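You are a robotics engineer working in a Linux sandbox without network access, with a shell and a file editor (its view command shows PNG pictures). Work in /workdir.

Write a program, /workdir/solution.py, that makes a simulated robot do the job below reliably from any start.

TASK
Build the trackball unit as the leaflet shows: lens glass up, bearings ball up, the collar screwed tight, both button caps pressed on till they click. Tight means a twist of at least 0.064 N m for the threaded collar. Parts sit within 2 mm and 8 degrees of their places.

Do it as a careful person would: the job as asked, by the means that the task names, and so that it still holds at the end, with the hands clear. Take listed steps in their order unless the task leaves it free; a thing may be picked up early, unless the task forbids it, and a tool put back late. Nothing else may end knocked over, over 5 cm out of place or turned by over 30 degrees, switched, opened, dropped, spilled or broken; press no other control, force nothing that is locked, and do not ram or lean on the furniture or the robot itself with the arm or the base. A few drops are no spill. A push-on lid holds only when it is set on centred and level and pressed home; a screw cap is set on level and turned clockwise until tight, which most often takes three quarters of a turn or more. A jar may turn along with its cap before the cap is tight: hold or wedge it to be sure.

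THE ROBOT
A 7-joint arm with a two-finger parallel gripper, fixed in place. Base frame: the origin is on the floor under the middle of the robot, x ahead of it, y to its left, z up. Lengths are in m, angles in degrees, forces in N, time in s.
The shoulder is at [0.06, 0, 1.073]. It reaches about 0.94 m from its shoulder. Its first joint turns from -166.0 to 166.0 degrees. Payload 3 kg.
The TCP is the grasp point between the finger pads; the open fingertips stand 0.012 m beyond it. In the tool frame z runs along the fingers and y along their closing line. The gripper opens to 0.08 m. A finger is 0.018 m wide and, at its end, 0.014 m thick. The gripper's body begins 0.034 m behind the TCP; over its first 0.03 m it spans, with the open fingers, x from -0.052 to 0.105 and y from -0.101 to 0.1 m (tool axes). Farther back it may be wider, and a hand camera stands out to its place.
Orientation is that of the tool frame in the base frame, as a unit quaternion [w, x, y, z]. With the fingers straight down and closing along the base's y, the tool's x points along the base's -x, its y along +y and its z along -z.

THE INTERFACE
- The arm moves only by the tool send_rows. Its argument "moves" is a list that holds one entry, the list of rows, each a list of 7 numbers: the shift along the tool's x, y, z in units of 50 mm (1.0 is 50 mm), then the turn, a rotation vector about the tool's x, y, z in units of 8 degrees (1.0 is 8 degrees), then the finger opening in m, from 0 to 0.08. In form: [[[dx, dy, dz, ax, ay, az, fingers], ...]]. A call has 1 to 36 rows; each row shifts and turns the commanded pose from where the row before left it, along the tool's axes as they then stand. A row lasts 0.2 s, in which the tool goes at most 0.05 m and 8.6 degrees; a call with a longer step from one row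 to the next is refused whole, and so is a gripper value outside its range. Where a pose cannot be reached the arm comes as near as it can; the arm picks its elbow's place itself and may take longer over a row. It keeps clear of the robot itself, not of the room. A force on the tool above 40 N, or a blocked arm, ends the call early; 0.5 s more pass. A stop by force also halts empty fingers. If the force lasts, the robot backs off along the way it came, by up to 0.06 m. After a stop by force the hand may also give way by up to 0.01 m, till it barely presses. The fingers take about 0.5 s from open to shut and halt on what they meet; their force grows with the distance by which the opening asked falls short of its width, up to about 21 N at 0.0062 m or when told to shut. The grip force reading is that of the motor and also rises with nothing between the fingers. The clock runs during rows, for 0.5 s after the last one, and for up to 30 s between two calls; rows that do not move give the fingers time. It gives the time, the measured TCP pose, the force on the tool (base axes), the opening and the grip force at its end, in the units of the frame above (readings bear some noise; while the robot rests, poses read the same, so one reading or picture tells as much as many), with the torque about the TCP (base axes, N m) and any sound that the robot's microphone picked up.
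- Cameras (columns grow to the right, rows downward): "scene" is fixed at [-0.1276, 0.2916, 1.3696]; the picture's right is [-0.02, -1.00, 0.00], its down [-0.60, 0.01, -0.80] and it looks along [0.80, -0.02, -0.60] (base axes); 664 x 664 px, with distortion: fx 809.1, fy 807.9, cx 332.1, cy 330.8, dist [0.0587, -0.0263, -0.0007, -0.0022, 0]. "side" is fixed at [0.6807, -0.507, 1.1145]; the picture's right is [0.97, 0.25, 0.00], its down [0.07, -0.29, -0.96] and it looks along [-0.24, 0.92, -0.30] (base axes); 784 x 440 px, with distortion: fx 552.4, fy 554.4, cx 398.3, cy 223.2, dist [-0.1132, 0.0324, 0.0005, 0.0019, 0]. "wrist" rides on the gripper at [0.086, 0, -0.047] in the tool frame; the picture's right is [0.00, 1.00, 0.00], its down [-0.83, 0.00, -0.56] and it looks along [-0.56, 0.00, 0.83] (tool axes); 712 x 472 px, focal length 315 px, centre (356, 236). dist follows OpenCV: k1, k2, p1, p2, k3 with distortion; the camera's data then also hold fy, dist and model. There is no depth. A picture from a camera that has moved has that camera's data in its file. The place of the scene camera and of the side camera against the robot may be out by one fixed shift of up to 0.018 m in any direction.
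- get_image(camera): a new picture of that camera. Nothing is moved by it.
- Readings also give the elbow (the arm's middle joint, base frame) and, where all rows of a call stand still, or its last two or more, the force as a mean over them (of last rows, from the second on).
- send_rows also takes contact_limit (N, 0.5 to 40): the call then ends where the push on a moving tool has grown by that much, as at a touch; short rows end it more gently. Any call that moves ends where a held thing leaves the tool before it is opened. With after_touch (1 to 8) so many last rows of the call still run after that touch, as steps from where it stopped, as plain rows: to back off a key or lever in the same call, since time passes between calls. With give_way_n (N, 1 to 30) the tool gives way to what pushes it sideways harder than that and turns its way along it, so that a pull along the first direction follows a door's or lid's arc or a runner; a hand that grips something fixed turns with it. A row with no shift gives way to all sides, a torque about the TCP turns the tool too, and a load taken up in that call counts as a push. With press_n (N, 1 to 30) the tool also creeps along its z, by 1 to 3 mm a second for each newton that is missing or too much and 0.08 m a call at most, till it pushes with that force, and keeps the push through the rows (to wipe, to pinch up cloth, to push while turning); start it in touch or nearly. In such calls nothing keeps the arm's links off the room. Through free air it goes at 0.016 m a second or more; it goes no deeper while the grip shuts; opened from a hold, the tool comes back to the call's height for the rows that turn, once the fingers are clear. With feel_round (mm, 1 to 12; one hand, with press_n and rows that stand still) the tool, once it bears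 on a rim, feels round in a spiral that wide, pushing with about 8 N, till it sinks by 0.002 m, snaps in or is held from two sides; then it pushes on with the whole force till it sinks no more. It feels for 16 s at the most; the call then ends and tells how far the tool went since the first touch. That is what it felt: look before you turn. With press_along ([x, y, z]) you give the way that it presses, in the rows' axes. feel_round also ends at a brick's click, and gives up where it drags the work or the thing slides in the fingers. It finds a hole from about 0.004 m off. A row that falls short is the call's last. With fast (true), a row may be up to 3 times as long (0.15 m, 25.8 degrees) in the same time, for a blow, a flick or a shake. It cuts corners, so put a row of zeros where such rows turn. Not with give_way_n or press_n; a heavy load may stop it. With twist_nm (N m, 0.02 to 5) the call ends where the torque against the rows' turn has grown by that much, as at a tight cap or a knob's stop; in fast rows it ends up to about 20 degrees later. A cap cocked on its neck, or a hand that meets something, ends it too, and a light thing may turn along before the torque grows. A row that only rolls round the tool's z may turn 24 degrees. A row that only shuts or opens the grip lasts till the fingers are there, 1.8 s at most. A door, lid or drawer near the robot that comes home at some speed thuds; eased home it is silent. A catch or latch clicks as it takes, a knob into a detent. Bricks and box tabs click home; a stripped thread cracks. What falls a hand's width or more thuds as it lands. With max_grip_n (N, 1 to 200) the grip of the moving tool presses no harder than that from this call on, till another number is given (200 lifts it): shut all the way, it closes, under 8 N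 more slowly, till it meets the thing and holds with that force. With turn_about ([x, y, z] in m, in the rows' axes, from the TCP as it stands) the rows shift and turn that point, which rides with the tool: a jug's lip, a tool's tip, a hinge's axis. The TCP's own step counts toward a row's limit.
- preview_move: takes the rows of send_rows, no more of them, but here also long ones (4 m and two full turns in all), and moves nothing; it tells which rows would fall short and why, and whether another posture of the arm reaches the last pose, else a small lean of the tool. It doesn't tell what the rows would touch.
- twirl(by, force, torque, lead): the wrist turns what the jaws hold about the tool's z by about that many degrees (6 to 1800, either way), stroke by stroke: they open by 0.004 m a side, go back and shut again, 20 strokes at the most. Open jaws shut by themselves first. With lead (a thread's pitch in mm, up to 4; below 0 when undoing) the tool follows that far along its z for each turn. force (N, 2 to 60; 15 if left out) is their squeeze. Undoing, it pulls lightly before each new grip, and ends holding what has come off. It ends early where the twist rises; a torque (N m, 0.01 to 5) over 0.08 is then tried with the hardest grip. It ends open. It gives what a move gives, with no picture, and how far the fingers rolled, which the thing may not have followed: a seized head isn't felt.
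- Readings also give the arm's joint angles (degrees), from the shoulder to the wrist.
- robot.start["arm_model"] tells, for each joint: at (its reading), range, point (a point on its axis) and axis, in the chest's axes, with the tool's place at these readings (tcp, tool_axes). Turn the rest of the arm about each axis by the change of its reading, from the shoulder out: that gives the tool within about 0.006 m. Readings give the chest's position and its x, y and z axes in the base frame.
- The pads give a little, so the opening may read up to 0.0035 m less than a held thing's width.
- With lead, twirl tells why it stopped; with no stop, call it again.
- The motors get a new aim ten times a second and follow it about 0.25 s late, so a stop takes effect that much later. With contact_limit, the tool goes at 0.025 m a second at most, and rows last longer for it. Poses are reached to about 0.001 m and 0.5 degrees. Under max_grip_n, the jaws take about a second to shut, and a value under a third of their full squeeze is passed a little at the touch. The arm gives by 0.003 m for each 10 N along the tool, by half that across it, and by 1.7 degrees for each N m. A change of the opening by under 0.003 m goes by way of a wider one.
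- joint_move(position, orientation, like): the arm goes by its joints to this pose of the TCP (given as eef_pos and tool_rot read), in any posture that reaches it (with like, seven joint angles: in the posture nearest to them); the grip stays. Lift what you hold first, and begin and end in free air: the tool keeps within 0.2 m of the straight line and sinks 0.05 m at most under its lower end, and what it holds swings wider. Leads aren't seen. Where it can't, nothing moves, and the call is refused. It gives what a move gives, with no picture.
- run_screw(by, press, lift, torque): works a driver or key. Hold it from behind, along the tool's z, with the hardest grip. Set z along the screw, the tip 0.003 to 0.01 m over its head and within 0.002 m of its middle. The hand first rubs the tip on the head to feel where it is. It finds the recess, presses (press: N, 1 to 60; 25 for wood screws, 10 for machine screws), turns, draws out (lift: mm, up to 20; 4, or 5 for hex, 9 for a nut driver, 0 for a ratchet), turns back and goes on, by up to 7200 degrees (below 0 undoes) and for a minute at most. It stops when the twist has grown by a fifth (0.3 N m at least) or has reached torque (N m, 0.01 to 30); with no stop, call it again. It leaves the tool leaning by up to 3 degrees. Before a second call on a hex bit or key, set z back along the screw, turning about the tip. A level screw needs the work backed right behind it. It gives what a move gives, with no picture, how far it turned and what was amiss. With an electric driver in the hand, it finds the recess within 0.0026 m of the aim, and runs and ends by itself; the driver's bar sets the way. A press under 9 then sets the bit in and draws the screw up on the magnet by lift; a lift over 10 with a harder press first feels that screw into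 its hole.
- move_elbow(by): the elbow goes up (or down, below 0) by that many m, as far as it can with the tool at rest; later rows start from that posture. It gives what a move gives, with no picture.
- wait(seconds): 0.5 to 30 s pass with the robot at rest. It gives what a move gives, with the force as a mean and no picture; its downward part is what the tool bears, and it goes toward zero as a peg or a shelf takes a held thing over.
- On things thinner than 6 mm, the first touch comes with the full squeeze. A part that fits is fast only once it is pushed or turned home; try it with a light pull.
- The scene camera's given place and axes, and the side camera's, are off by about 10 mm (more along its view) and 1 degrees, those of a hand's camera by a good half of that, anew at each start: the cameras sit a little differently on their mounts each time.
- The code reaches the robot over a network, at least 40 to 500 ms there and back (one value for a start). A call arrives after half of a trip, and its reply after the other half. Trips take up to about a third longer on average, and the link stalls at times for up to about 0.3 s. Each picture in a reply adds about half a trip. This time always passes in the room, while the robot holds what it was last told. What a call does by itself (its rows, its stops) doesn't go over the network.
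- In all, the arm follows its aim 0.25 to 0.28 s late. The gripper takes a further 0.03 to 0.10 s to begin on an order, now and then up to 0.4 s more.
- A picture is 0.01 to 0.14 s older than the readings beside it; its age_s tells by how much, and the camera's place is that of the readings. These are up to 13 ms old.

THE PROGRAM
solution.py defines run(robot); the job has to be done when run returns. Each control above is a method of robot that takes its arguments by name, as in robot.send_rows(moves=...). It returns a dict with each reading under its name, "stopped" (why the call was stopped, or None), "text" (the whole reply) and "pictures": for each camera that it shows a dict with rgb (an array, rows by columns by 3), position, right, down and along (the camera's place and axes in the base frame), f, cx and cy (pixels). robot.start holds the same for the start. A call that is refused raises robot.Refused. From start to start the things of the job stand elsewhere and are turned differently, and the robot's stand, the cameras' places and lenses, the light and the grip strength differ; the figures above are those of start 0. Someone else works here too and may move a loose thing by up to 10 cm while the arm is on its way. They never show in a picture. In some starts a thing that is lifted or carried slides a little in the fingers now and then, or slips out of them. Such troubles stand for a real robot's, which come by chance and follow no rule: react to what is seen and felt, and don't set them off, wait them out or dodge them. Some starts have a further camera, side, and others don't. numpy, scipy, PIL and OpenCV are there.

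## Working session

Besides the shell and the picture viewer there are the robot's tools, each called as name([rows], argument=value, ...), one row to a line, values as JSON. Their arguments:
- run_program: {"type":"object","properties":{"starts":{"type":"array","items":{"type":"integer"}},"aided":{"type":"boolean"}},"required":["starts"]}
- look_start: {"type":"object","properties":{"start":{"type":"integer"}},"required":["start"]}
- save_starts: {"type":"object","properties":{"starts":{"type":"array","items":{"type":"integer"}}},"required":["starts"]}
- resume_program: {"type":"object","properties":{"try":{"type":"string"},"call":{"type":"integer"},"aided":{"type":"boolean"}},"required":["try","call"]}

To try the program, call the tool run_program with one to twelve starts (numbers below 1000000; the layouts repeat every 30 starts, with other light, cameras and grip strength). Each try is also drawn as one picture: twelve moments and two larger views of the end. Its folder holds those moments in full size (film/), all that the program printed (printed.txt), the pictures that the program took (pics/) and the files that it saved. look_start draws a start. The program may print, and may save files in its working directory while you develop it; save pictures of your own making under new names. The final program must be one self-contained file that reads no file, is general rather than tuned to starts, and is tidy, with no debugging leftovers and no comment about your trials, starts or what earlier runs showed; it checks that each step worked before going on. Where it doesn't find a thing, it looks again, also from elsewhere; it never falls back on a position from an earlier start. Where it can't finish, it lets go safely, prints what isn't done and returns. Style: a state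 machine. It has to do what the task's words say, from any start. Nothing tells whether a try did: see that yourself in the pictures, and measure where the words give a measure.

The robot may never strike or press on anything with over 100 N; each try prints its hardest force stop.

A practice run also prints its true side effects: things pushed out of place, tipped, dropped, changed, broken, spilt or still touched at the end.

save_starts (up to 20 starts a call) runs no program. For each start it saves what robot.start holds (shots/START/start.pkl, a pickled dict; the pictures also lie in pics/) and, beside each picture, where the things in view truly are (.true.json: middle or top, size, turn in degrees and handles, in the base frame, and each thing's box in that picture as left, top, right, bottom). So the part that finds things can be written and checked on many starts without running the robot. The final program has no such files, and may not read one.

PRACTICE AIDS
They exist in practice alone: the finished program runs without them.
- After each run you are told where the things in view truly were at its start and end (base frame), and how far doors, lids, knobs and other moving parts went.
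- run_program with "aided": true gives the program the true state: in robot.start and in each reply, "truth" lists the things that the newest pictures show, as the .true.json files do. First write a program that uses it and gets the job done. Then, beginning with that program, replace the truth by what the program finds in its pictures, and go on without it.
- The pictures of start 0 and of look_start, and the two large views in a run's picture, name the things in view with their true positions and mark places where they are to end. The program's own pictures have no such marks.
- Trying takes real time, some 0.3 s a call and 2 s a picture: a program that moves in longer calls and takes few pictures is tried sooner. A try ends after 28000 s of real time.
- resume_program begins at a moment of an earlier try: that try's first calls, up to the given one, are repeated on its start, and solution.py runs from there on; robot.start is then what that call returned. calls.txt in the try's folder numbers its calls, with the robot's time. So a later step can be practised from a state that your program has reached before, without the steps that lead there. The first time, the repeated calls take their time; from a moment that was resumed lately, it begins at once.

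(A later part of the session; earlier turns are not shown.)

```bash
cd /workdir && cat src/50_plan.py src/60_hand.py
```

```text
# ---------------------------------------------------------------- the leaflet's steps, and grasps for them

@dataclass(eq=False)
class Step:
    """One part and its place; heights are over the underside of the foot."""
    kind: Kind
    at: np.ndarray            # its place on the foot
    home: float               # height of its underside when it is in place
    entry: float              # height at which it meets what guides it
    release: float            # height at which it is let go
    tips: float               # height of the fingertips over its underside while it is held
    tool_yaws: tuple = tuple(range(0, 360, 15))   # in the foot's frame; the first is preferred if only two
    offset: float = 0.0       # the fingers keep this much farther from the foot's middle than the part

    def goal(self, foot, z=None):
        return Thing(self.kind, foot.at(self.at + UP * (self.home if z is None else z)), foot.R)


CARRIER_TOP = BOSS_TOP + BOARD.height + CARRIER.height
MIDDLE = np.zeros(3)
PITCHES = (-22, 45)   # between these the hand stays clear of the table
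STEPS = (
    Step(BOARD, MIDDLE, BOSS_TOP, PIN_TOP, BOSS_TOP + 3.2, -2.5),
    Step(CARRIER, MIDDLE, CARRIER_TOP - 14, PIN_TOP, CARRIER_TOP - 14, 4),
    Step(LENS, MIDDLE, 28.4, CARRIER_TOP, 35, 6),
    *[Step(BEARING, at, 33.3, CARRIER_TOP, 35.6, 5.5, (bearing_of(at) + 180, bearing_of(at)), 2) for at in POCKETS],
    Step(BALL, MIDDLE, 44.2, 48, 44.2, 9),
    Step(COLLAR, MIDDLE, PLATE_TOP, CARRIER_TOP, 20.5, 22),
    *[Step(kind, at, 16.8, 23, 16.8, 5, (bearing_of(at) + 180, bearing_of(at))) for kind, at in zip(CAPS, SWITCHES)],
)


@dataclass
class Transfer:
    """Where the hand takes a thing, and where it lets it go."""
    thing: Thing
    grasp: Pose
    opening: float
    release: Pose


def width_across(thing, yaw):
    """The width between fingers that close on a thing at this yaw; the foot is held by its boss."""
    return np.ptp(thing.at(BOSS if thing.kind is FOOT else thing.kind.points) @ polar(1, yaw + 90))


def pinch(place, tips, yaw, pitch=0.0, aside=0.0):
    """The pose with the fingers round place and their lowest corner at the height tips."""
    pose = Pose(np.zeros(3), yaw, pitch)
    corners = np.array([[-9, 0, 12], [9, 0, 12]]) @ pose.R.T
    lead = pose.R @ [np.clip(aside - pitch / 5, -9, 9), 0, 12]
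    return pose.shifted([*(place - lead)[:2], tips - corners[:, 2].min()]).unwound()


def tip_height(world, thing, wanted):
    """The height of the fingertips round a thing; they reach below it only where it is on the stand."""
    on_stand = world.stand and thing.bottom > world.stand.top - 2 and flat(thing.p - world.stand.p) < 15
    return thing.bottom + (wanted if on_stand else max(wanted, 0.2))


def grasp_room(world, thing, pose):
    """Free space round a grasp, and the opening to come in with."""
    for gap in (12, 6):
        opening = width_across(thing, pose.yaw) + gap
        room = world.without(thing).clearance(pose, opening)
        if room > 2:
            break
    return min(room, gap), opening


def mount_poses(world, step, margin=3):
    """The tool poses at which a step can be done, each with its merit."""
    goal, poses = step.goal(world.foot, step.release), []
    others = replace(world, foot=None, fitted=[])
    outward = world.foot.R @ step.at / max(np.linalg.norm(step.at), 1)
    for rank, yaw in enumerate(step.tool_yaws):
        pose = pinch(goal.p + step.offset * outward, goal.p[2] + step.tips, world.foot.yaw + yaw)
        room = min(others.clearance(pose, width_across(goal, pose.yaw) + 8), pose.spare_reach() - 5)
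        if room > margin:
            liked = -20 * rank if len(step.tool_yaws) == 2 else -abs(pose.yaw - azimuth(pose.p)) / 30
            poses.append((min(room, 15) + liked, pose))
    return poses


def plan_mounting(world, step, thing):
    """The best way to take a thing straight to its place, or None."""
    if thing.tilt > 10:
        return None
    goal, places = step.goal(world.foot), mount_poses(world.without(thing), step)
    rooms, plans = {}, []
    for merit, place in places:
        if thing.kind in KEYED:
            yaws = [place.yaw + thing.yaw - goal.yaw + half for half in ((0, 180) if thing.kind in CAPS else (0,))]
        else:
            yaws = range(0, 360, 10)
        for yaw in yaws:
            aside = rot_z(yaw - place.yaw) @ (place.p - goal.p)
            grasp = pinch(thing.p + aside, tip_height(world, thing, step.tips), yaw)
            key = tuple(np.round([*grasp.p, grasp.yaw], 1))
            if key not in rooms:
                rooms[key] = grasp_room(world, thing, grasp)
            room, opening = rooms[key]
            if room > 1:
                plans.append((merit + 3 * room - abs(grasp.yaw - place.yaw) / 40, Transfer(thing, grasp, opening, place)))
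    return max(plans, key=lambda plan: plan[0])[1] if plans else None


def upright_holds(thing):
    """Ways to hold a standing thing: (cost, place, height of the tips, yaw, pitch, aside, pitch to let go at)."""
    yaws = thing.yaw + np.arange(0, 360, 90) if thing.kind in CAPS else range(0, 360, 15)
    heights = {BOARD: (-3,), BALL: (7,), COLLAR: (18,)}.get(thing.kind, (2, 5))
    for yaw, tips, pitch, aside in itertools.product(yaws, heights, range(-20, 51, 10), (0, -6, 6, -11, 11)):
        if abs(aside - pitch / 5) < 10.5 and (pitch or abs(aside) < 7):
            yield abs(pitch) / 5 + tips / 2 + abs(aside), thing.middle, tips, yaw, pitch, aside, pitch


def leaning_holds(thing):
    """Ways to hold a thing that leans, lies or is upside down; the wrist rights it as far as it can."""
    if thing.tilt < 135:
        headings = [bearing_of(thing.R[:, 2])]
    else:
        headings = [thing.yaw, thing.yaw + 180] if thing.kind in CAPS else range(0, 360, 20)
    tips = max(1, (thing.top - thing.bottom) / 2 - 10)
    grip_at = thing.at(UP * 8.5) if thing.kind in SMALL and 45 < thing.tilt < 135 else thing.middle
    for heading, side, pitch in itertools.product(headings, (1, -1), (-22, -10, 0, 10, 20, 30, 45)):
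        yaw, end = heading + 90 - 90 * side, np.clip(pitch - side * thing.tilt, *PITCHES)
        left = thing.tilt - abs(end - pitch)
        if left < 27 or (thing.tilt > 135 and left < 117):
            yield abs(pitch) / 10 + abs(end) / 20 - side - 40, grip_at, tips, yaw, pitch, 0, end
        if thing.tilt > 45:
            yield abs(pitch) / 5, thing.middle, tips, yaw, pitch, 0, pitch


def moving_grasps(world, thing):
    """Grasps good enough to carry a thing to another spot: (pose, opening, pitch to let go at); best first."""
    holds = leaning_holds(thing) if thing.tilt > 10 else upright_holds(thing)
    grasps = []
    for cost, place, tips, yaw, pitch, aside, end in sorted(holds, key=lambda hold: hold[0]):
        grasp = pinch(place, tip_height(world, thing, tips), yaw, pitch, aside)
        room, opening = grasp_room(world, thing, grasp)
        if room > 0.5:
            grasps.append((cost - 2 * min(room, 6) - min(grasp.spare_reach(), 25) / 5, grasp, opening, end))
        if len(grasps) == 25:
            break
    return [grasp[1:] for grasp in sorted(grasps, key=lambda grasp: grasp[0])]


def settled(thing, floor):
    """How a thing comes to rest when it is let go just over a level."""
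    leaning = polar(1, bearing_of(thing.R[:, 2]) + 90)
    turn = Rotation.from_rotvec(leaning * (90 * round(thing.tilt / 90) - thing.tilt), degrees=True)
    return resting(thing.kind, thing.middle, floor, turn.as_matrix() @ thing.R)


def plan_move(world, step, thing):
    """A way to put a thing, stood up if it lies, on a spot from which it can go on; or None."""
    others = world.without(thing)
    for (grasp, opening, pitch), spot in itertools.product(moving_grasps(world, thing)[:5], others.free_spots(thing.p)[:60:6]):
        load = thing.within(grasp.p, grasp.R)
        for turn in sorted(range(-180, 180, 30), key=abs):
            release = Pose(np.zeros(3), grasp.yaw + turn + azimuth(spot) - azimuth(thing.p), pitch)
            turned = load.carried(release.p, release.R)
            lowest = min(turned.bottom, (FINGER @ release.R[2]).min() - 0.3)
            release = release.shifted([*(spot - turned.middle)[:2], spot[2] - lowest]).unwound()
            put = load.carried(release.p, release.R)
            put = settled(put, spot[2])
            after = replace(others, loose=others.loose + [put])
            if others.clearance(release, opening) > 0.5 and (
                    plan_mounting(after, step, put) if put.tilt < 10 else
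                    any(first.pitch != last for first, _, last in moving_grasps(after, put))):
                return Transfer(thing, grasp, opening, release)
    return None


def foot_suits(world, margin=4):
    """Whether the hand can do every step with the foot where it is; loose parts will be gone by then."""
    bare = replace(world, loose=[])
    return all(len(mount_poses(bare, step, margin)) >= (10 if len(step.tool_yaws) > 2 else 1) for step in STEPS[::-1])


def plan_foot_shift(world, lengths, margin):
    """The smallest slide of the foot after which it suits, or None."""
    foot, inward = world.foot, azimuth(world.foot.p) + 180
    others, rim = replace(world, foot=None, fitted=[], table=-np.inf), slab(64, 38, 16, (0, 8))
    rim = np.vstack([rim + share * (np.roll(rim, 1, 0) - rim) for share in np.arange(0, 1, 0.05)])
    options = itertools.product(lengths, (0, -20, 20, -45, 45, -70, 70), (0, -13, 13, -26, 26))
    for length, side, turn in sorted(options, key=lambda option: option[0] + abs(option[2]) / 2 + abs(option[1]) / 20):
        shift = polar(length, inward + side)
        way = [foot.moved(shift * share, rot_z(turn * share)) for share in np.linspace(0.1, 1, 10)]
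        after = replace(world, foot=way[-1])
        if min(others.distance(stage.at(rim)).min() for stage in way) < 4 or not foot_suits(after, margin):
            continue
        for pitch, yaw in itertools.product((0, -10, 10, 20), sorted(range(-90, 195, 15), key=abs)):
            grasp = pinch(foot.p, foot.p[2] + PLATE_TOP + 1.5, azimuth(foot.p) + yaw, pitch)
            release = grasp.turned(turn, foot.p).shifted(shift)
            if world.clearance(grasp, 54) > 1 and after.clearance(release, 54) > 1:
                return Transfer(foot, grasp, 54, release)
    return None


# ---------------------------------------------------------------- looking and carrying

SLIDING = freedoms([(0.7, 0, 0), (0, 0.05, 0), (0, 0, 0.5)], [(0, 0.7, 0), (0, 0, 0.7)])   # in the tool's axes
SLIDING_FAR = freedoms([(2, 0, 0), (0, 0.1, 0), (0, 0, 3)], [(0, 10, 0), (0, 0, 2)])
SLIGHTLY = freedoms([(3, 0, 0), (0, 3, 0)], [(0, 0, 3)])
SQUEEZE = {BOARD: 14, BALL: 16, COLLAR: 14}


def along(axes, ways):
    return np.c_[ways[:, :3] @ axes.T, ways[:, 3:] @ axes.T]


class Hand:
    """The arm and its camera at work among the things of the world."""

    def __init__(self, robot):
        self.robot = robot
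        self.arm = Arm(robot)
        self.world = World()
        self.optics = Optics()
        self.load = None    # the held part, in the tool's frame

    @property
    def held(self):
        return self.load.carried(self.arm.p, self.arm.axes)

    @property
    def upright_pitch(self):
        """The tool's pitch at which the held part is upright."""
        axis = self.load.R[:, 2]
        return np.degrees(np.arctan2(axis[0], -axis[2]))

    def picture(self):
        return View(self.robot.get_image(camera="wrist")["pictures"]["wrist"], self.optics, self.arm.width)

    def refit(self, views, thing, ways=ON_LEVEL, reaches=(5, 3, 2, 2)):
        return fit(views, thing, ways, reaches, partial(self.world.hiding, thing=thing, load=self.load))

    def travel(self, goal, opening=None):
        """Goes over everything to a pose, setting the fingers on the way, and comes down warily."""
        arm = self.arm
        arm.aim_here()
        way = self.world.route(arm.aim, goal, max(arm.width, opening or 0), self.load)
        if way is None:
            raise Trouble("there is no free way")
        if opening:
            arm.glide(way[0])
            arm.opening = min(opening, 80)
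        pace = 40 if not self.load else 8 if self.load.kind is BALL else 16
        if way[-1].p[2] < goal.p[2] + 5:
            arm.glide(*way, goal, shift=pace, rest=2)
        else:
            arm.glide(*way, shift=pace, rest=1)
            arm.glide(goal, shift=5, rest=2, contact_limit=6)

    def look_from(self, pose, opening=None):
        self.travel(pose, opening)
        return self.picture()

    def inspect(self, target, turns, distance, pitch=20):
        """Pictures of a spot from sides that are about these angles apart."""
        poses = self.world.viewpoints(target, distance, pitch) or self.world.viewpoints(target, distance + 90, pitch)
        if not poses:
            return []

        def nearest(yaw):
            return min(poses, key=lambda pose: abs(wrap(pose.yaw - yaw)))

        first = min(poses, key=lambda pose: abs(pose.yaw - self.arm.aim.yaw) / 10 + sum(
            abs(wrap(nearest(pose.yaw + turn).yaw - pose.yaw - turn)) for turn in turns))
        chosen = {pose.yaw: pose for pose in (nearest(first.yaw + turn) for turn in turns)}
        order = sorted(chosen, reverse=bool(self.arm.aim.yaw > np.mean(list(chosen))))
        return [self.look_from(chosen[yaw]) for yaw in order]

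    def take(self, transfer):
        """Grips a thing after a last look at it."""
        arm, thing, grasp = self.arm, transfer.thing, transfer.grasp
        tips = (FINGER @ grasp.R[2]).min()
        above = grasp.at_height(thing.top + 10 - tips)
        view = self.look_from(above, transfer.opening)
        in_sight = patch_match(view, thing, view.open_pixels(self.world.hiding(view, thing))) is not None
        seen = self.refit([view], thing, reaches=(7, 4, 2, 2)) if in_sight or thing.kind is FOOT else thing
        self.world = self.world.without(thing)
        if seen.score < 0.3 or flat(seen.p - thing.p) > 4:
            raise Trouble(f"the {thing.kind.name} is not where it was")
        turn = wrap(seen.yaw - thing.yaw) if thing.kind in KEYED else 0
        grasp = grasp.turned(turn, thing.middle).shifted(seen.middle - thing.middle)
        arm.glide(grasp.at_height(above.p[2] - 5))
        on_floor = grasp.p[2] + tips < thing.bottom + 0.5 < self.world.table + BOARD_STAND - 2
        if arm.lower(grasp.p[2] - on_floor, limit=4) and arm.p[2] > grasp.p[2] + 2:
            raise Trouble("the fingers met something")
        if on_floor:
            arm.grip(0, 5)
        arm.grip(0, SQUEEZE.get(thing.kind, 20))
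        if not -3.5 < arm.width - width_across(seen, grasp.yaw) < 1.5:
            raise Trouble(f"the fingers did not get the {thing.kind.name}")
        across = arm.axes[:, 1]
        seen = seen.moved(across * ((arm.p - seen.middle) @ across))
        if thing.kind in CAPS and thing.tilt < 10:
            seen = seen.moved(turn=rot_z(wrap(bearing_of(across) - bearing_of(seen.R[:, 1]), -45, 90)))
        self.load = seen.within(arm.p, arm.axes)

    def check_load(self, view):
        """Measures how the held part sits, since it may have slid; returns whether it was made out."""
        guess = self.load.carried(view.tcp, view.tool_axes)
        seen = fit([view], guess, along(view.tool_axes, SLIDING), (4, 2, 2))
        shifts = [(0, 0, z) for z in (0, 2, 4, 7, -2, -5)] + [(x, 0, 0) for x in (-4, -2, 2, 4)]
        swings = [view.tool_axes @ rot_y(angle) @ view.tool_axes.T for angle in (-35, -20, 20, 35) if guess.kind in SMALL]
        guesses = [guess.moved(view.tool_axes @ shift) for shift in shifts] + [guess.moved(turn=turn) for turn in swings]
        slid = best_fit([view], guesses, ways=along(view.tool_axes, SLIDING_FAR), reaches=(4, 3, 2, 2))
        self.note(" load", seen.score, slid.score, (slid.p - seen.p) @ view.tool_axes, slid.tilt)
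        if slid.score > seen.score + (0.15 if guess.kind in (BEARING, *CAPS) else 0.03):
            seen = slid
        if self.arm.width < 3:
            raise Trouble(f"the {guess.kind.name} has left the fingers")
        if seen.score > 0.4:
            self.load = seen.within(view.tcp, view.tool_axes)
        return seen.score > 0.4

    def pose_for(self, goal, yaw):
        """The tool pose, near this yaw, that brings the held part upright onto goal."""
        pose = Pose(np.zeros(3), yaw, np.clip(self.upright_pitch, -12, 12))
        if goal.kind in KEYED:
            period = 180 if goal.kind in CAPS else 360
            miss = goal.yaw - self.load.carried(pose.p, pose.R).yaw
            pose = pose.turned(wrap(miss, -period / 2, period), pose.p)
        return pose.shifted(goal.p - pose.R @ self.load.p)

    def let_go(self):
        """Opens the fingers and lifts them clear; returns the part as it was left."""
        part, self.load = self.held, None
        self.arm.grip(self.arm.width + (6 if part.kind in SMALL else 10))
        self.arm.rise_to(part.top + 24)
        return part

    def set_down(self, release):
        """Puts the held part on the table, from a pose at which it touches that, after a look at the spot."""
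        arm, table = self.arm, self.world.table
        view = self.look_from(release.shifted(58 * UP))
        self.check_load(view)
        self.world.update([view], self.held)
        if replace(self.world, table=-np.inf).clearance(release, arm.width + 10, self.load) < 0.5:
            raise Trouble("the spot is not free")
        arm.glide(release.shifted(12 * UP), shift=5, rest=2, contact_limit=4)
        lowest = min(self.held.bottom + 0.7, (FINGER @ arm.axes[2]).min() + arm.p[2] + 1)
        if arm.lower(arm.p[2] - lowest + table - 1.4, limit=3) and self.held.bottom > table + 10:
            raise Trouble("the spot is not free")
        self.world.loose.append(settled(self.let_go(), table))
```

```bash
cd /workdir && cat src/70_task.py src/dev_tail.py
```

```text
# ---------------------------------------------------------------- the state machine

SEATED = freedoms([(0.4, 0, 0), (0, 0.4, 0), (0, 0, 3)], 2 * np.eye(3))
NEARBY = box(np.arange(-2, 2.01, 0.1), np.arange(-1.5, 1.51, 0.1), (0,))   # in the tool's axes
PATIENCE = 16  # setbacks borne in one step


def likeliest(expected, misses):
    """The place near the expected pose at which a part is likeliest to go in, given where it did not."""
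    places = expected.p + NEARBY @ expected.R.T
    odds = np.exp(-(NEARBY[:, 0] / 0.8) ** 2 - (NEARBY[:, 1] / 0.55) ** 2)
    for miss in misses:
        odds *= 1 - 0.8 * np.exp(-(flat(places - miss) / 0.45) ** 2)
    return places[odds.argmax()]


def is_home(part, goal, slack=1.0):
    """Whether a measured part is at its goal; slack widens the tolerances."""
    off = part.within(goal.p, goal.R)
    errors = (flat(off.p) / 1.6, off.p[2] / 1.4, -off.p[2] / 2.5, off.tilt / 6, abs(off.yaw) / 7)
    return part.score > 0.35 and max(errors) < slack


class Builder(Hand):
    """Each state is a method that returns the next state."""

    def __init__(self, robot):
        super().__init__(robot)
        self.heading = work_heading(robot.start["pictures"]["scene"])
        self.overview = []
        self.target = None      # the loose part that is due
        self.place = None       # the tool pose planned for putting it in
        self.last_seen = None   # where that part was last
        self.pressed = False    # whether the cap that is due has been pressed from above
        self.setbacks = 0

    @property
    def step(self):
        return STEPS[len(self.world.fitted)]

    def run(self, state):
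        while state and self.setbacks <= PATIENCE:
            try:
                state = state()
            except Exception as trouble:   # a refused call or a failed computation is a setback like any other
                print(f"{state.__name__}: {trouble}")
                self.setbacks += 1
                state = self.recover
        if state:
            self.give_up()

    # -------- getting to know the table

    def find_work(self):
        """Looks about with the hand camera if the fixed one does not show the parts."""
        self.arm.rise_to(NOMINAL_TABLE + 300)
        for turn in (0, 45, -45, 90, -90):
            if self.heading is None:
                self.arm.glide(Pose(around_robot(480, turn, 1050), turn, -6), rest=2)
                self.heading = work_heading(self.robot.get_image(camera="wrist")["pictures"]["wrist"])
        if self.heading is None:
            raise Trouble("the parts are not in sight")
        return self.survey

    def survey(self):
        """Looks over the table from all sides and enters what stands there."""
        heading, world, self.heading = self.heading, self.world, None
        poses = [*[Pose(around_robot(510, heading + turn, 1000), heading + turn, -6) for turn in (-25, 0, 25)],
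                 Pose(around_robot(560, heading + 20, 910), heading + 110, 30),
                 *[Pose(around_robot(610, heading + turn, 905), heading + turn + 180, 48) for turn in (20, 0, -20)],
                 Pose(around_robot(560, heading - 20, 910), heading - 110, 30)]
        views = self.overview = []
        for pose in poses:
            self.arm.glide(pose, rest=2)
            views.append(self.picture())
        self.optics.table_colour = commonest_colour(views[3:])
        leaflet = find_leaflet(views, calibrate_on_features(views, self.optics.mount), world.table)
        if not leaflet:
            raise Trouble("the leaflet is not in sight")
        hidden = leaflet.bodies
        top = TopView(views, around_robot(680, azimuth(leaflet.p), 0), world.table + 12, hidden)
        feet = [foot.moved(turn=rot_z(half)) for foot in top.rectangles(FOOT, world.table) for half in (0, 180)]
        foot = best_fit(views, feet, hidden_by=hidden, reaches=(6, 4, 3, 2))
        tray = best_fit(views, top.rectangles(TRAY, world.table), hidden_by=hidden + foot.bodies, reaches=(6, 4, 3, 2))
        self.note("found", leaflet.score, foot.score, tray.score)
        if foot.score < 0.25:
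            raise Trouble("the foot is not in sight")
        world.leaflet, world.top_view, world.foot, world.tray, self.heading = leaflet, top, foot, tray, heading
        world.update(views)
        for board in world.parts(BOARD):
            if board.bottom > world.table + BOARD_STAND - 2:
                world.stand = Thing(STAND, board.p - UP * STAND.height)
        return self.calibrate

    def calibrate(self):
        """Measures the foot from close by, and with it the table's height and the camera's seat."""
        world = self.world
        views = self.inspect(world.foot.middle, (0, 90, 180, 270), 160)
        feet = [self.refit(views, world.foot.moved(turn=rot_z(half)), UPRIGHT, (8, 5, 3, 2)) for half in (0, 180)]
        foot = max(feet, key=lambda foot: foot.score)
        self.note("feet", feet[0].score, feet[1].score)
        if foot.score < 0.5:
            world.foot = None
            raise Trouble("the foot is not where it was")
        world.foot = foot
        foot, *loose = calibrate_on_edges(views + self.overview, [foot, *world.loose], world.hiding)
        rise = foot.p[2] - world.table
        world.foot, world.table = foot, foot.p[2]
        world.loose = [new.moved(UP * (old.p[2] + rise - new.p[2])) for old, new in zip(world.loose, loose)]
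        return self.place_foot

    def place_foot(self):
        """Slides the bare foot a little if the hand cannot do every step where it stands."""
        if self.world.fitted or foot_suits(self.world):
            return self.find_part
        short, long = (15, 30, 45), (60, 80)
        shifts = (plan_foot_shift(self.world, *option) for option in ((short, 9), (short, 5), (long, 9), (long, 5)))
        transfer = next(filter(None, shifts), None)
        if not transfer:
            return self.find_part
        self.take(transfer)
        turned = self.arm.aim.turned(transfer.release.yaw - transfer.grasp.yaw, transfer.grasp.p)
        self.arm.glide(turned.shifted(transfer.release.p - transfer.grasp.p), shift=4, turn=2.5)
        self.world.foot = settled(self.let_go(), self.world.table)
        self.setbacks += 1
        return self.examine_foot

    # -------- one step of the leaflet

    def find_part(self):
        """Measures the part that is due from close by."""
        world, kind = self.world, self.step.kind
        if not world.parts(kind):
            return self.search
        thing = min(world.parts(kind), key=lambda thing: (thing.tilt > 10, flat(thing.p - world.foot.p)))
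        self.last_seen = thing.middle
        turns = (0, 90, 180) if thing.tilt > 10 else (0, 90)
        views = self.inspect(thing.middle, turns, 130 + 2 * kind.half.max(), pitch=0 if kind is LENS else 20)
        seen = [new for new in world.update(views) if new.kind is kind and flat(new.middle - thing.middle) < 25]
        self.target = seen[0] if seen else None
        self.note("target", [(new.score, new.tilt) for new in seen])
        if not seen:
            world.loose = world.without(thing).loose
        if not seen or self.setbacks and seen[0].score < 0.55:
            self.target = world.enter_tumbled(views, kind, instead_of=self.target) or self.target
        if self.target and (self.target.tilt <= 10 or thing.tilt > 10):
            return self.pick
        self.setbacks += 1
        return self.find_part

    def pick(self):
        """Takes the part; if it cannot go straight to its place, puts it on a better spot first."""
        thing = self.target
        transfer = plan_mounting(self.world, self.step, thing)
        if transfer:
            self.place = transfer.release
            self.take(transfer)
            return self.insert
        transfer = plan_move(self.world, self.step, thing)
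        if not transfer:
            raise Trouble(f"the {thing.kind.name} cannot be gripped where it is")
        self.take(transfer)
        self.set_down(transfer.release)
        self.setbacks += 1
        return self.find_part

    def insert(self):
        """Brings the held part over its place, measures both, and lowers it."""
        arm, step, world = self.arm, self.step, self.world
        hover = 38 if step.kind in CAPS else 6
        self.last_seen = step.goal(world.foot).middle
        self.travel(self.pose_for(step.goal(world.foot, step.entry + hover), self.place.yaw))
        for _ in range(4):
            view = self.picture()
            if not self.check_load(view) or abs(self.upright_pitch) > 14:
                raise Trouble(f"the {step.kind.name} is askew in the fingers")
            guide = self.refit([view], world.mounted[1] if step.kind in (*SMALL, BALL) else world.foot, SLIGHTLY)
            if guide.score < 0.3:
                raise Trouble("the foot is not where it was")
            goal = step.goal(replace(guide, p=np.array([*guide.p[:2], world.table])), step.entry)
            if self.press_on(goal) if step.kind in CAPS else self.peck(goal):
                return self.tighten if step.kind is COLLAR else self.release
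            arm.rise_to(arm.p[2] + self.sunk_by() + hover)
        raise Trouble(f"the {step.kind.name} does not go in")

    def sunk_by(self):
        """How far the held part is below the height at which it meets its guide."""
        return self.world.table + self.step.entry - self.held.p[2]

    def peck(self, goal):
        """Dips the held part lightly at its place, again and again, until it goes in; returns whether it did."""
        arm, misses = self.arm, []
        for _ in range(6):
            entry = self.pose_for(goal, self.place.yaw)
            arm.settle(replace(entry, p=likeliest(entry, misses) + 0.3 * UP), within=0.5)
            went_in = self.ease_down(entry)
            self.note("peck", went_in, (arm.p - entry.p) @ entry.R, arm.force @ entry.R)
            if went_in:
                return True
            if goal.kind in SMALL:
                # The picture gave the part's line of sight; the touch tells where on that line it is.
                sight = self.load.p - CAMERA_PLACE
                self.load = self.load.moved(-self.sunk_by() * sight / sight[2])
            misses.append(arm.p)
            arm.glide(arm.aim.at_height(arm.p[2] + max(self.sunk_by(), 0) + 3))
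        return False

    def ease_down(self, entry):
        """Lowers the held part in steps too short to push it hard; returns whether it got in."""
        arm, small, depth = self.arm, self.step.kind in SMALL, self.step.entry - self.step.release
        while self.sunk_by() < min(depth - 0.5, 5):
            self.note("   down", (arm.p - entry.p) @ entry.R, arm.force @ entry.R)
            delicate = small and self.sunk_by() < 3
            if arm.force[2] > (LIGHT_TOUCH if delicate else 4):
                return not delicate and self.sunk_by() > depth - 1.5
            arm.glide(arm.aim.shifted(-UP * min(1.3 if small else 1.7, depth - self.sunk_by() + 0.3)), rest=3)
        if depth > 5:
            arm.lower(arm.p[2] + self.sunk_by() - depth - (self.step.kind is not BOARD), limit=4)
        return self.sunk_by() > depth - (2.6 if self.step.kind is COLLAR else 1.5)

    def press_on(self, goal):
        """Sets the held cap on its switch and presses; returns whether it went onto the switch."""
        arm, entry = self.arm, self.pose_for(goal, self.place.yaw)
        arm.clicked = self.pressed = False
        arm.settle(entry.shifted(UP), within=0.35)
        arm.lower(entry.p[2] - self.step.entry + self.step.home - 1, limit=4)
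        self.note("lowered", self.sunk_by(), (arm.p - entry.p) @ entry.R)
        if not arm.clicked:
            arm.send([[0] * 7] * 2, press_n=15, feel_round=3)
            arm.aim_here()
        self.note("press", arm.clicked, self.sunk_by(), (arm.p - entry.p) @ entry.R, arm.reply["stopped"])
        return arm.clicked or self.sunk_by() > 3.5

    def press_home(self):
        """Presses with shut fingers on the cap that sits on its switch but has not clicked."""
        arm, cap = self.arm, self.step.goal(self.world.foot)
        self.travel(pinch(cap.p, cap.top + 12, self.place.yaw))
        arm.grip(0, 20)
        arm.lower(arm.p[2] - 14, limit=4)
        arm.send([[0] * 7] * 10, press_n=20)
        arm.aim_here()
        self.note("pressed", arm.clicked, arm.p[2] - 12 - cap.top, arm.force)
        arm.rise_to(cap.top + 40)
        arm.grip(60)
        self.pressed = True
        return self.examine_foot

    def tighten(self):
        """Screws the collar down stroke by stroke."""
        arm, world = self.arm, self.world
        grasp = Pose(world.foot.at(UP * 51), 0)
        yaws = azimuth(grasp.p) + np.arange(-100, 195, 6.0)
        others = replace(world, foot=None, fitted=[])
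        spans = ndimage.label([others.clearance(replace(grasp, yaw=yaw), 64) > 5 for yaw in yaws])[0]
        if not spans.any():
            raise Trouble("there is no room to turn the collar")
        yaws = yaws[spans == np.bincount(spans)[1:].argmax() + 1]
        if not self.load:
            self.travel(replace(grasp, yaw=yaws[-1]), 64)
        self.load = None
        for _ in range(int(1800 / max(np.ptp(yaws), 60)) + 1):
            arm.grip(64)
            arm.roll(arm.aim.yaw - yaws[-1], pace=22)
            arm.settle(replace(grasp, yaw=yaws[-1]), within=0.5)
            arm.grip(0, SQUEEZE[COLLAR])
            stopped = arm.roll(np.ptp(yaws), pace=12, press_n=3, twist_nm=0.07)
            self.note("stroke", np.ptp(yaws), arm.aim.yaw - yaws[0], arm.p[2] - grasp.p[2], arm.width, stopped)
            if stopped and self.twists_tight(arm.aim.yaw - yaws[0]):
                self.load = self.step.goal(world.foot).within(arm.p, arm.axes)
                return self.release
        raise Trouble("the collar does not get tight")

    def twists_tight(self, room):
        """Turns on in small steps, as far as there is room; returns whether the collar got tight."""
        twists = []
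        while sum(twists[-2:]) < 2 * 0.14 and len(twists) < min(room, 45) / 1.5:
            self.arm.send([[0, 0, 0, 0, 0, 1.5 / 8, 0]])
            twists.append(self.arm.twist)
        self.arm.aim_here()
        self.note("twists", twists)
        return sum(twists[-2:]) >= 2 * 0.14 or len(twists) > 20 and np.mean(twists[-10:]) > 0.095

    def measure(self, views, step):
        """A step's part as the pictures show it at, or a little over, its place."""
        guesses = [step.goal(self.world.foot, step.home + high) for high in (0, 2.5, 5.5, 9)]
        if step.kind in SMALL:
            guesses = [replace(guess, sunk=guess.top - (1.5 if step.kind is LENS else 7)) for guess in guesses]
        seen = max((self.refit(views, guess, SEATED, (4, 3, 2, 2)) for guess in guesses), key=lambda part: part.score)
        self.note("seen", seen.within(guesses[0].p, guesses[0].R).p, seen.tilt, wrap(seen.yaw - guesses[0].yaw), seen.score)
        return replace(seen, sunk=-np.inf)

    def release(self):
        """Lets the part go and looks whether it sits in its place."""
        world, step = self.world, self.step
        self.let_go()
        view = self.picture()
        turns = (0, -7, -15, -25) if step.kind is COLLAR else (0,)
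        foot = best_fit([view], [world.foot.moved(turn=rot_z(turn)) for turn in turns], ways=SLIGHTLY,
                        hidden_by=world.hiding(view, world.foot) + step.goal(world.foot).bodies)
        self.note("foot", foot.p - world.foot.p, wrap(foot.yaw - world.foot.yaw), foot.score)
        if foot.score > 0.4:
            world.foot = foot
        if is_home(self.measure([view], step), step.goal(world.foot)) and (self.arm.clicked or step.kind not in CAPS):
            return self.next_step
        self.setbacks += 1
        return self.examine_foot

    def next_step(self):
        self.world.fitted.append(self.step.goal(Thing(FOOT, np.zeros(3))))
        self.setbacks, self.arm.clicked, self.pressed = 0, False, False
        return self.find_part if len(self.world.fitted) < len(STEPS) else self.finish

    def finish(self):
        with suppress(Trouble, self.robot.Refused):
            self.arm.rise_to(self.world.table + 160)
        print("The trackball unit is built.")

    # -------- when something has gone wrong

    def recover(self):
        """Frees the hand, then sees how things stand."""
        arm = self.arm
        arm.aim_here()
        if self.load and self.load.kind is not FOOT:
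            arm.grip(0)
            if arm.width > 3:
                return self.put_aside
            self.last_seen = np.array([*arm.p[:2], self.world.table + 10])
        self.load = None
        arm.grip(arm.opening or arm.width + 8)
        return self.examine_foot if self.world.foot and self.heading is not None else self.find_work

    def put_aside(self):
        """Sets the held part down on a free spot."""
        arm, world = self.arm, self.world
        pitch = np.clip(self.upright_pitch if -47 < self.upright_pitch < 70 else arm.aim.pitch, *PITCHES)
        for spot, turn in itertools.product(world.free_spots(arm.p)[:60:6], (0, 45, -45, 90, -90)):
            pose = Pose(np.zeros(3), azimuth(spot) + turn, pitch)
            part = self.load.carried(pose.p, pose.R)
            pose = pose.shifted([*(spot - part.middle)[:2], spot[2] - min(part.bottom, (FINGER @ pose.R[2]).min())])
            if world.clearance(pose.shifted(UP), arm.width + 10) > 3:
                self.set_down(pose)
                return self.examine_foot
        raise Trouble("there is no free spot")

    def examine_foot(self):
        """Measures the foot anew, and looks whether the part that is due is on it."""
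        world, step = self.world, self.step
        views = self.inspect(world.foot.middle, (0, 90, 180), 170, pitch=0)
        foot = self.refit(views, world.foot, reaches=(8, 5, 3, 2))
        if foot.score < 0.55:
            guesses = [world.foot.moved([x, y, 0], rot_z(turn)) for x, y, turn in box((-7, 0, 7), (-7, 0, 7), (-8, 0, 8))]
            foot = max((self.refit(views, guess, reaches=(8, 6, 4, 2)) for guess in guesses), key=lambda foot: foot.score)
        self.note("foot", foot.p - world.foot.p, wrap(foot.yaw - world.foot.yaw), foot.score)
        if foot.score < 0.42:
            world.foot = None
            raise Trouble("the foot is not where it was")
        world.foot = foot
        world.update(views)
        if not world.missing(step.kind):
            return self.place_foot
        part = self.measure(views, step)
        if part.score < 0.45:
            return self.find_part if world.enter_tumbled(views, step.kind) else self.search
        if step.kind is COLLAR:
            return self.tighten
        if step.kind not in CAPS:
            if is_home(part, step.goal(foot)):
                return self.next_step
        elif is_home(part, step.goal(foot), slack=2.5):
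            if self.arm.clicked:
                return self.next_step
            if not self.pressed:
                return self.press_home
        self.target = part
        world.loose.append(part)
        return self.pick

    def search(self):
        """Looks for the part that is due: where it was last, then all over the table."""
        world, kind = self.world, self.step.kind
        centre = world.foot.p if self.last_seen is None else self.last_seen
        spots = [around_robot(radius, self.heading + turn, world.table)
                 for turn in (0, 22, -22, 44, -44) for radius in (480, 640, 800)]
        for spot in [centre, *sorted(spots, key=lambda spot: flat(spot - centre))]:
            views = self.inspect(spot, (0, 120), 260)
            world.update(views)
            if not world.missing(kind) or world.enter_tumbled(views, kind):
                break
        if not world.parts(kind):
            raise Trouble(f"the {kind.name} is not to be found")
        return self.find_part

    def give_up(self):
        """Puts down what the hand holds, lifts it clear, and tells what is not done."""
        with suppress(Trouble, self.robot.Refused):
            if self.load and self.load.kind is not FOOT and self.arm.width > 3:
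                self.arm.aim_here()
                self.put_aside()
        with suppress(Trouble, self.robot.Refused):
            self.arm.aim_here()
            self.arm.grip(self.arm.width + 8)
            self.arm.rise_to(self.world.table + 160)
        print("Not fitted:", ", ".join(step.kind.name for step in STEPS[len(self.world.fitted):]))


def run(robot):
    builder = Builder(robot)
    builder.run(builder.find_work)


# ======== development only
import pickle, time, io, base64, traceback, os
KINDS = {k.name: k for k in (FOOT, TRAY, STAND, LEAFLET, *PARTS)}
class _P(pickle.Pickler):
    def persistent_id(self, o): return o.name if isinstance(o, Kind) else None
    def reducer_override(self, o):
        if isinstance(o, type) and o.__name__ in ('Thing','World','Pose','Transfer','Optics','TopView'): return (str, (o.__name__,))
        if type(o).__name__ in ('Thing','World','Pose','Transfer','Optics','TopView'): return (dict, (dict(_cls=type(o).__name__, **o.__dict__),))
        return NotImplemented
class _U(pickle.Unpickler):
    def persistent_load(self, n): return KINDS[n]
def _rebuild(o):
    if isinstance(o, dict):
        d = {k: _rebuild(v) for k, v in o.items() if k != '_cls'}
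        if '_cls' in o:
            x = object.__new__(globals()[o['_cls']]); x.__dict__.update(d); return x
        return d
    if isinstance(o, (list, tuple)): return type(o)(_rebuild(v) for v in o)
    return o
def _dumps(o):
    f = io.BytesIO(); _P(f).dump(o); return f.getvalue()
def _loads(b): return _rebuild(_U(io.BytesIO(b)).load())
def _fmt(w):
    if isinstance(w, (float, np.floating)): return f'{w:.2f}'
    if isinstance(w, np.ndarray): return str(w.round(2).tolist())
    return str(w)
class _Spy:
    def __init__(s, robot): s.r = robot; s.n = CALL0; s.start = robot.start; s.Refused = robot.Refused; s.pics = []; s.truth = {}; s.b = None; s.f = open('dev.log', 'w'); s.c = open('calls.log', 'w')
    def __getattr__(s, name):
        def call(**k):
            d = getattr(s.r, name)(**k); s.n += 1
            if name == 'get_image':
                b = s.b; pic = dict(d['pictures'][k['camera']]); rgb = pic.pop('rgb')
                s.pics.append(dict(call=s.n, tag=b.tag, pic=pic, png=cv2.imencode('.webp', rgb[:, :, ::-1], [cv2.IMWRITE_WEBP_QUALITY, 101])[1].tobytes(), opening=b.arm.width, truth=d.get('truth'), mount=b.optics.mount.copy(), table_colour=b.optics.table_colour, known=_dumps((replace(b.world, top_view=None), b.load))))
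            else:
                ex = [l for l in d['text'].split('\n') if not l.split(':')[0] in ('time_s','eef_pos','tool_rot','wrist_force','wrist_torque','grip_width','finger_force','joint angles','elbow','chest position','chest axes',"joints allow a turn about the tool's z of")]
                print(s.n, s.b.tag, len(k.get('moves', [[]])[0]), {a: v for a, v in k.items() if a not in ('moves', 'max_grip_n')}, d['time_s'], (np.array(d['eef_pos'])*1000).round(1).tolist(), d['wrist_force'], d['wrist_torque'], d['grip_width'], d['finger_force'], ex, file=s.c, flush=True)
            if d.get('truth'): s.last = d['truth']
            return d
        return call
def run(robot):
    spy = _Spy(robot); t0 = time.time(); c0 = time.process_time()
    b = object.__new__(Builder); spy.b = b; b.tag = ''
    def note(*w): print(spy.n, b.tag, *map(_fmt, w), file=spy.f, flush=True)
    if RESUME:
        b.robot = spy; b.arm = Arm(spy); st = _loads(base64.b64decode(RESUME)); b.arm.__dict__.update(st.pop('_arm')); first = st.pop('_state'); b.__dict__.update(st); b.overview = []
    else:
        b.__init__(spy); first = 'find_work'
    b.note = note; snaps = {}
    def wrap_state(name):
        f = getattr(b, name)
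        def g():
            k = len(b.world.fitted); b.tag = f'{name}:{STEPS[k].kind.name if k < len(STEPS) else "end"}{k}'
            st = {a: v for a, v in b.__dict__.items() if a not in ('robot', 'arm', 'overview') and not callable(v)}
            st['world'] = replace(b.world, top_view=None); st['_arm'] = {a: v for a, v in b.arm.__dict__.items() if a not in ('robot', 'reply')}; st['_state'] = name
            snaps[spy.n] = _dumps(st); note(f'>> t={b.arm.reply["time_s"]} real={time.time()-t0:.0f} cpu={time.process_time()-c0:.0f}')
            try: return f()
            except Trouble as e: note('TROUBLE', e); raise
            except Exception as e: note('TROUBLE CRASH', traceback.format_exc()[-900:]); raise
        g.__name__ = name; setattr(b, name, g)
    for name in STATES: wrap_state(name)
    def spy_on(name):
        f = getattr(b, name)
        def g(*a, **k):
            old = b.load; r = f(*a, **k)
            if name == 'refit': note(' refit', r.kind.name, 'd', r.p - a[1].p, wrap(r.yaw - a[1].yaw), 's', r.score)
            elif b.load: note(' ' + name, b.load.p, b.load.R[:2, 2] * 57.3, b.load.yaw, 's', b.load.score, 'w', b.arm.width)
            return r
        setattr(b, name, g)
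    for name in ('refit', 'take', 'check_load'): spy_on(name)
    try: b.run(getattr(b, first))
    except Exception: print(traceback.format_exc()[-1500:])
    note('END', f'real={time.time()-t0:.0f}')
    pickle.dump(dict(pics=spy.pics, snaps=snaps, top=_dumps(b.world.top_view)), open('log.pkl', 'wb'))
```

View /workdir/start0/pics/000_scene.png

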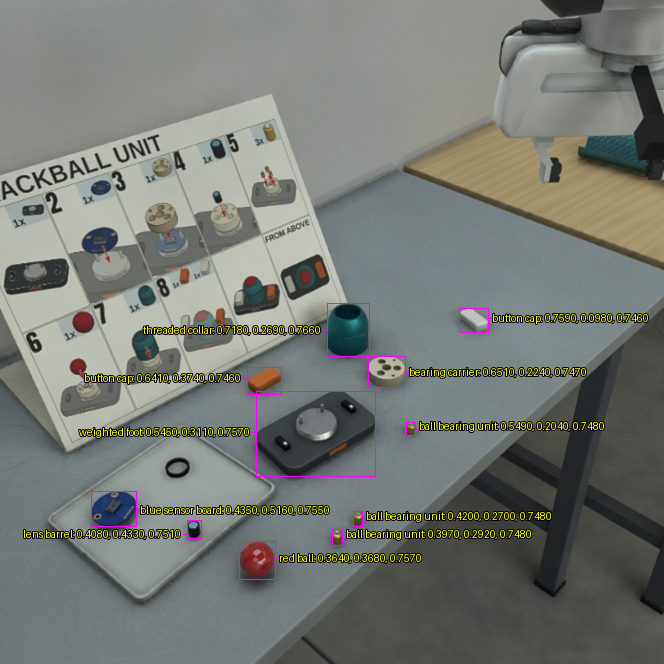

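```bash
cd /workdir && cat tmp/t16.py tmp/t11.py tmp/dev.py tmp/sub.py tmp/judge.py tmp/lg.sh tmp/v.py
```

```text
# replays every find_part of the runs; prints what it makes of the target against the truth
exec(open('/workdir/tmp/dev.py').read())
import copy
NM={'board':'board','carrier':'carrier','lens':'lens','bearing':'ball bearing','ball':'red ball','collar':'collar','orange cap':'cap','white cap':'cap'}
only=sys.argv[2:] 
for d in sorted(glob.glob(f'/workdir/runs/{sys.argv[1]}*')):
    P=pics(d.split('/')[-1]); groups=[]; out=[]
    for c,v in P.items():
        if v.tag.startswith('find_part'):
            key=(v.tag,[tuple(t.p) for t in v.world.loose])
            if groups and groups[-1][0]==key and c-groups[-1][1][-1]<=4: groups[-1][1].append(c)
            else: groups.append((key,[c]))
    for _,cs in groups:
        V=[P[c] for c in cs]; w=V[0].world; kind=STEPS[len(w.fitted)].kind
        if only and kind.name not in only: continue
        thing=min(w.parts(kind),key=lambda t:(t.tilt>10,flat(t.p-w.foot.p)))
        seen=[n for n in w.update(V) if n.kind is kind and flat(n.middle-thing.middle)<25]
        T=[t for v in V for t in v.truth if NM[kind.name] in t['name']]
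        if not T: out.append(f'{cs[0]}:{kind.name} notruth'); continue
        t=min(T,key=lambda t:flat(np.array(t['centre'])*1000-thing.middle))
        if not seen: out.append(f'[{cs[0]} {kind.name} NONE true tilt {t["tilt"]} d {flat(np.array(t["centre"])*1000-thing.middle):.0f}]'); continue
        e=np.linalg.norm(seen[0].middle-np.array(t['centre'])*1000); bad=e>1.7 or abs(seen[0].tilt-t['tilt'])>6
        out.append(f'[{cs[0]} {kind.name} e {e:.1f} tilt {seen[0].tilt:.0f}/{t["tilt"]} s {seen[0].score:.2f}{" BAD" if bad else ""}]' if bad or t['tilt']>5 else f'{kind.name[:3]}{seen[0].score*100:.0f}')
    print(d[-2:],' '.join(out),flush=True)
exec(open('/workdir/tmp/dev.py').read())
def show(v,thing,half=150,size=480):
    hid=partial(v.world.hiding,thing=thing,load=v.load); t=fit([v],thing,SLIGHTLY,hidden_by=hid)
    pts,n,off,cl=edge_evidence(v,t,v.open_pixels(hid),2)
    im=crop(v,t.middle,half,size,label=f'{t.score:.2f}'); c=v.project(t.middle); k=size/2/half
    im=(255*(im/255.)**0.7).astype(np.uint8)
    for u,o,q in zip(v.project(pts),off,cl):
        g=q*np.exp(-(o/.9)**2); cv2.circle(im,tuple(((u-c)*k+size/2).round().astype(int)),1,(0,255,0) if g>.5 else (0,0,255) if q<.5 else (255,0,0),-1)
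    return im
if __name__=='__main__':
    ims=[]
    for run,cs in (('021_start72',(57,65,67)),('021_start74',(178,180,665))):
        P=pics(run)
        for c in cs: v=P[c]; ims.append(show(v,v.world.foot,190))
    sheet(ims,3)
import glob,pickle,sys,time
for _f in sorted(glob.glob('/workdir/src/[0-9]*.py')): exec(compile(open(_f).read(),_f,'exec'))
np.set_printoptions(precision=2,suppress=True,linewidth=200)
def load(run,mount=None):
    L=pickle.load(open(f'/workdir/runs/{run}/log.pkl','rb')); m=Optics() if mount is None else mount
    V=[View(l['pic'],m,l.get('opening',80)) for l in L]
    T={}
    for l in L:
        for t in l['truth'] or []: T[(t['name'],tuple(t['centre']))]=t
    return L,V,m,list(T.values())
SURVEYS=[f.split('/')[3] for f in sorted(glob.glob('/workdir/runs/01[45]_*/log.pkl'))]
def draw(view,things,crop=None,size=480,fingers=False):
    im=view.rgb[:,:,::-1].copy()
    if crop is None: A=np.array([[1.,0,0],[0,1,0]]); out=im
    else:
        c=view.project(things[0].middle); k=size/2/crop; A=np.array([[k,0,size/2-k*c[0]],[0,k,size/2-k*c[1]]]); out=cv2.warpAffine(im,A,(size,size),flags=cv2.INTER_CUBIC)
    B=[t.at(b) for t in things for b,_ in t.kind.outline]
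    if fingers: B+=[b@view.tool_axes.T+view.tcp for b in finger_bodies(view.opening)]
    for b in B:
        for u in view.project(silhouette(view,b,2.5)[0]):
            u=A@[*u,1]
            if abs(u).max()<3000: cv2.circle(out,tuple((u*16).astype(int)),14,(255,0,255),-1,cv2.LINE_AA,4)
    return out
def sheet(ims,n,name='a'):
    ims=list(ims)
    while len(ims)%n: ims.append(ims[0]*0)
    cv2.imwrite(f'/workdir/tmp/{name}.png',np.vstack([np.hstack(ims[i:i+n]) for i in range(0,len(ims),n)]))
CALL0=0
exec(open('/workdir/src/dev_tail.py').read())
def pics(run):
    L=pickle.load(open(glob.glob(f'/workdir/runs/{run}*/log.pkl')[0],'rb'))['pics']; out={}
    for l in L:
        rgb=cv2.imdecode(np.frombuffer(l['png'],np.uint8),1)[:,:,::-1]
        v=View(dict(l['pic'],rgb=rgb),Optics(l['mount'].copy(),l['table_colour']),l['opening']); v.tag=l['tag']; v.truth=l['truth']; v.world,v.load=_loads(l['known']); out[l['call']]=v
    return out
def crop(v,at,half=60,size=360,things=(),label=''):
    im=v.rgb[:,:,::-1].copy(); c=v.project(np.array(at,float)); k=size/2/half; A=np.array([[k,0,size/2-k*c[0]],[0,k,size/2-k*c[1]]]); out=cv2.warpAffine(im,A,(size,size),flags=cv2.INTER_CUBIC)
    for b in [t.at(b) for t in things for b,_ in t.kind.outline]:
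        for u in v.project(silhouette(v,b,2.5)[0]):
            u=A@[*u,1]
            if abs(u).max()<3000: cv2.circle(out,tuple((u*16).astype(int)),12,(255,0,255),-1,cv2.LINE_AA,4)
    cv2.putText(out,label,(4,16),0,.55,(0,0,255),2); return out
def sub(p,a,b):
    p='/workdir/src/'+p; s=open(p).read(); assert s.count(a)==1,(p,a,s.count(a)); open(p,'w').write(s.replace(a,b))
def between(p,a,b,new):
    p='/workdir/src/'+p; s=open(p).read(); i=s.index(a); j=s.index(b,i+1) if b else len(s); open(p,'w').write(s[:i]+new+s[j:])
# judge.py RUN: true end state in the foot's frame, from the last aided picture
exec(open('/workdir/tmp/dev.py').read())
for d in sorted(glob.glob(f'/workdir/runs/{sys.argv[1]}*')):
    log=open(d+'/dev.log').read().split('\n'); tr=[l for l in log if 'TROUBLE' in l]
    pk=[l for l in log if ' peck ' in l]
    print(d[14:],log[-2][:60],'| pecks',len(pk),'| troubles',len(tr))
#!/bin/bash
# lg.sh RUN [pattern to drop]
for f in /workdir/runs/$1*/dev.log; do echo "== $f"; grep -v -E "${2:->>|refit| take |   down|check_load|release.* foot|stroke.*None| found | feet }" $f | sed -E 's/, / /g; s/stopped in row ([0-9]+): /r\1 /; s/; the commanded pose.*//; s/ [a-z_]+:/ /; s/r[0-9]+ (the torque|it sank).*//' | cut -c1-150; done
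# v.py RUN calls [half]: crops round the TCP, or whole pictures with half=0
exec(open('/workdir/tmp/dev.py').read())
P=pics(sys.argv[1]); half=int(sys.argv[3]) if sys.argv[3:] else 70; ims=[]
for c in map(int,sys.argv[2].split(',')):
    c=min(P,key=lambda k:abs(k-c)); v=P[c]
    if half: ims.append(crop(v,v.tcp+v.tool_axes[:,2]*16,half,things=[v.load.carried(v.tcp,v.tool_axes)] if v.load else [],label=f'{c} {v.tag}'))
    else:
        im=v.rgb[:,:,::-1].copy(); cv2.putText(im,f'{c} {v.tag}',(4,16),0,.55,(0,0,255),2); ims.append(im)
sheet(ims,min(len(ims),4 if half else 2))
```

```bash
cd /workdir && time python3 tmp/t16.py 021 "white cap,orange cap" 2>&1 | tail -40; df -h . | tail -1; du -sh runs
```

```text
61 
63 
64 
66 
67 
68 
69 
70 
72 
73 
74 
75 
/dev/vda        252G  2.7G   79G   4% /
1.1G	runs
real	0m8.548s
user	0m7.797s
sys	0m0.600s
```

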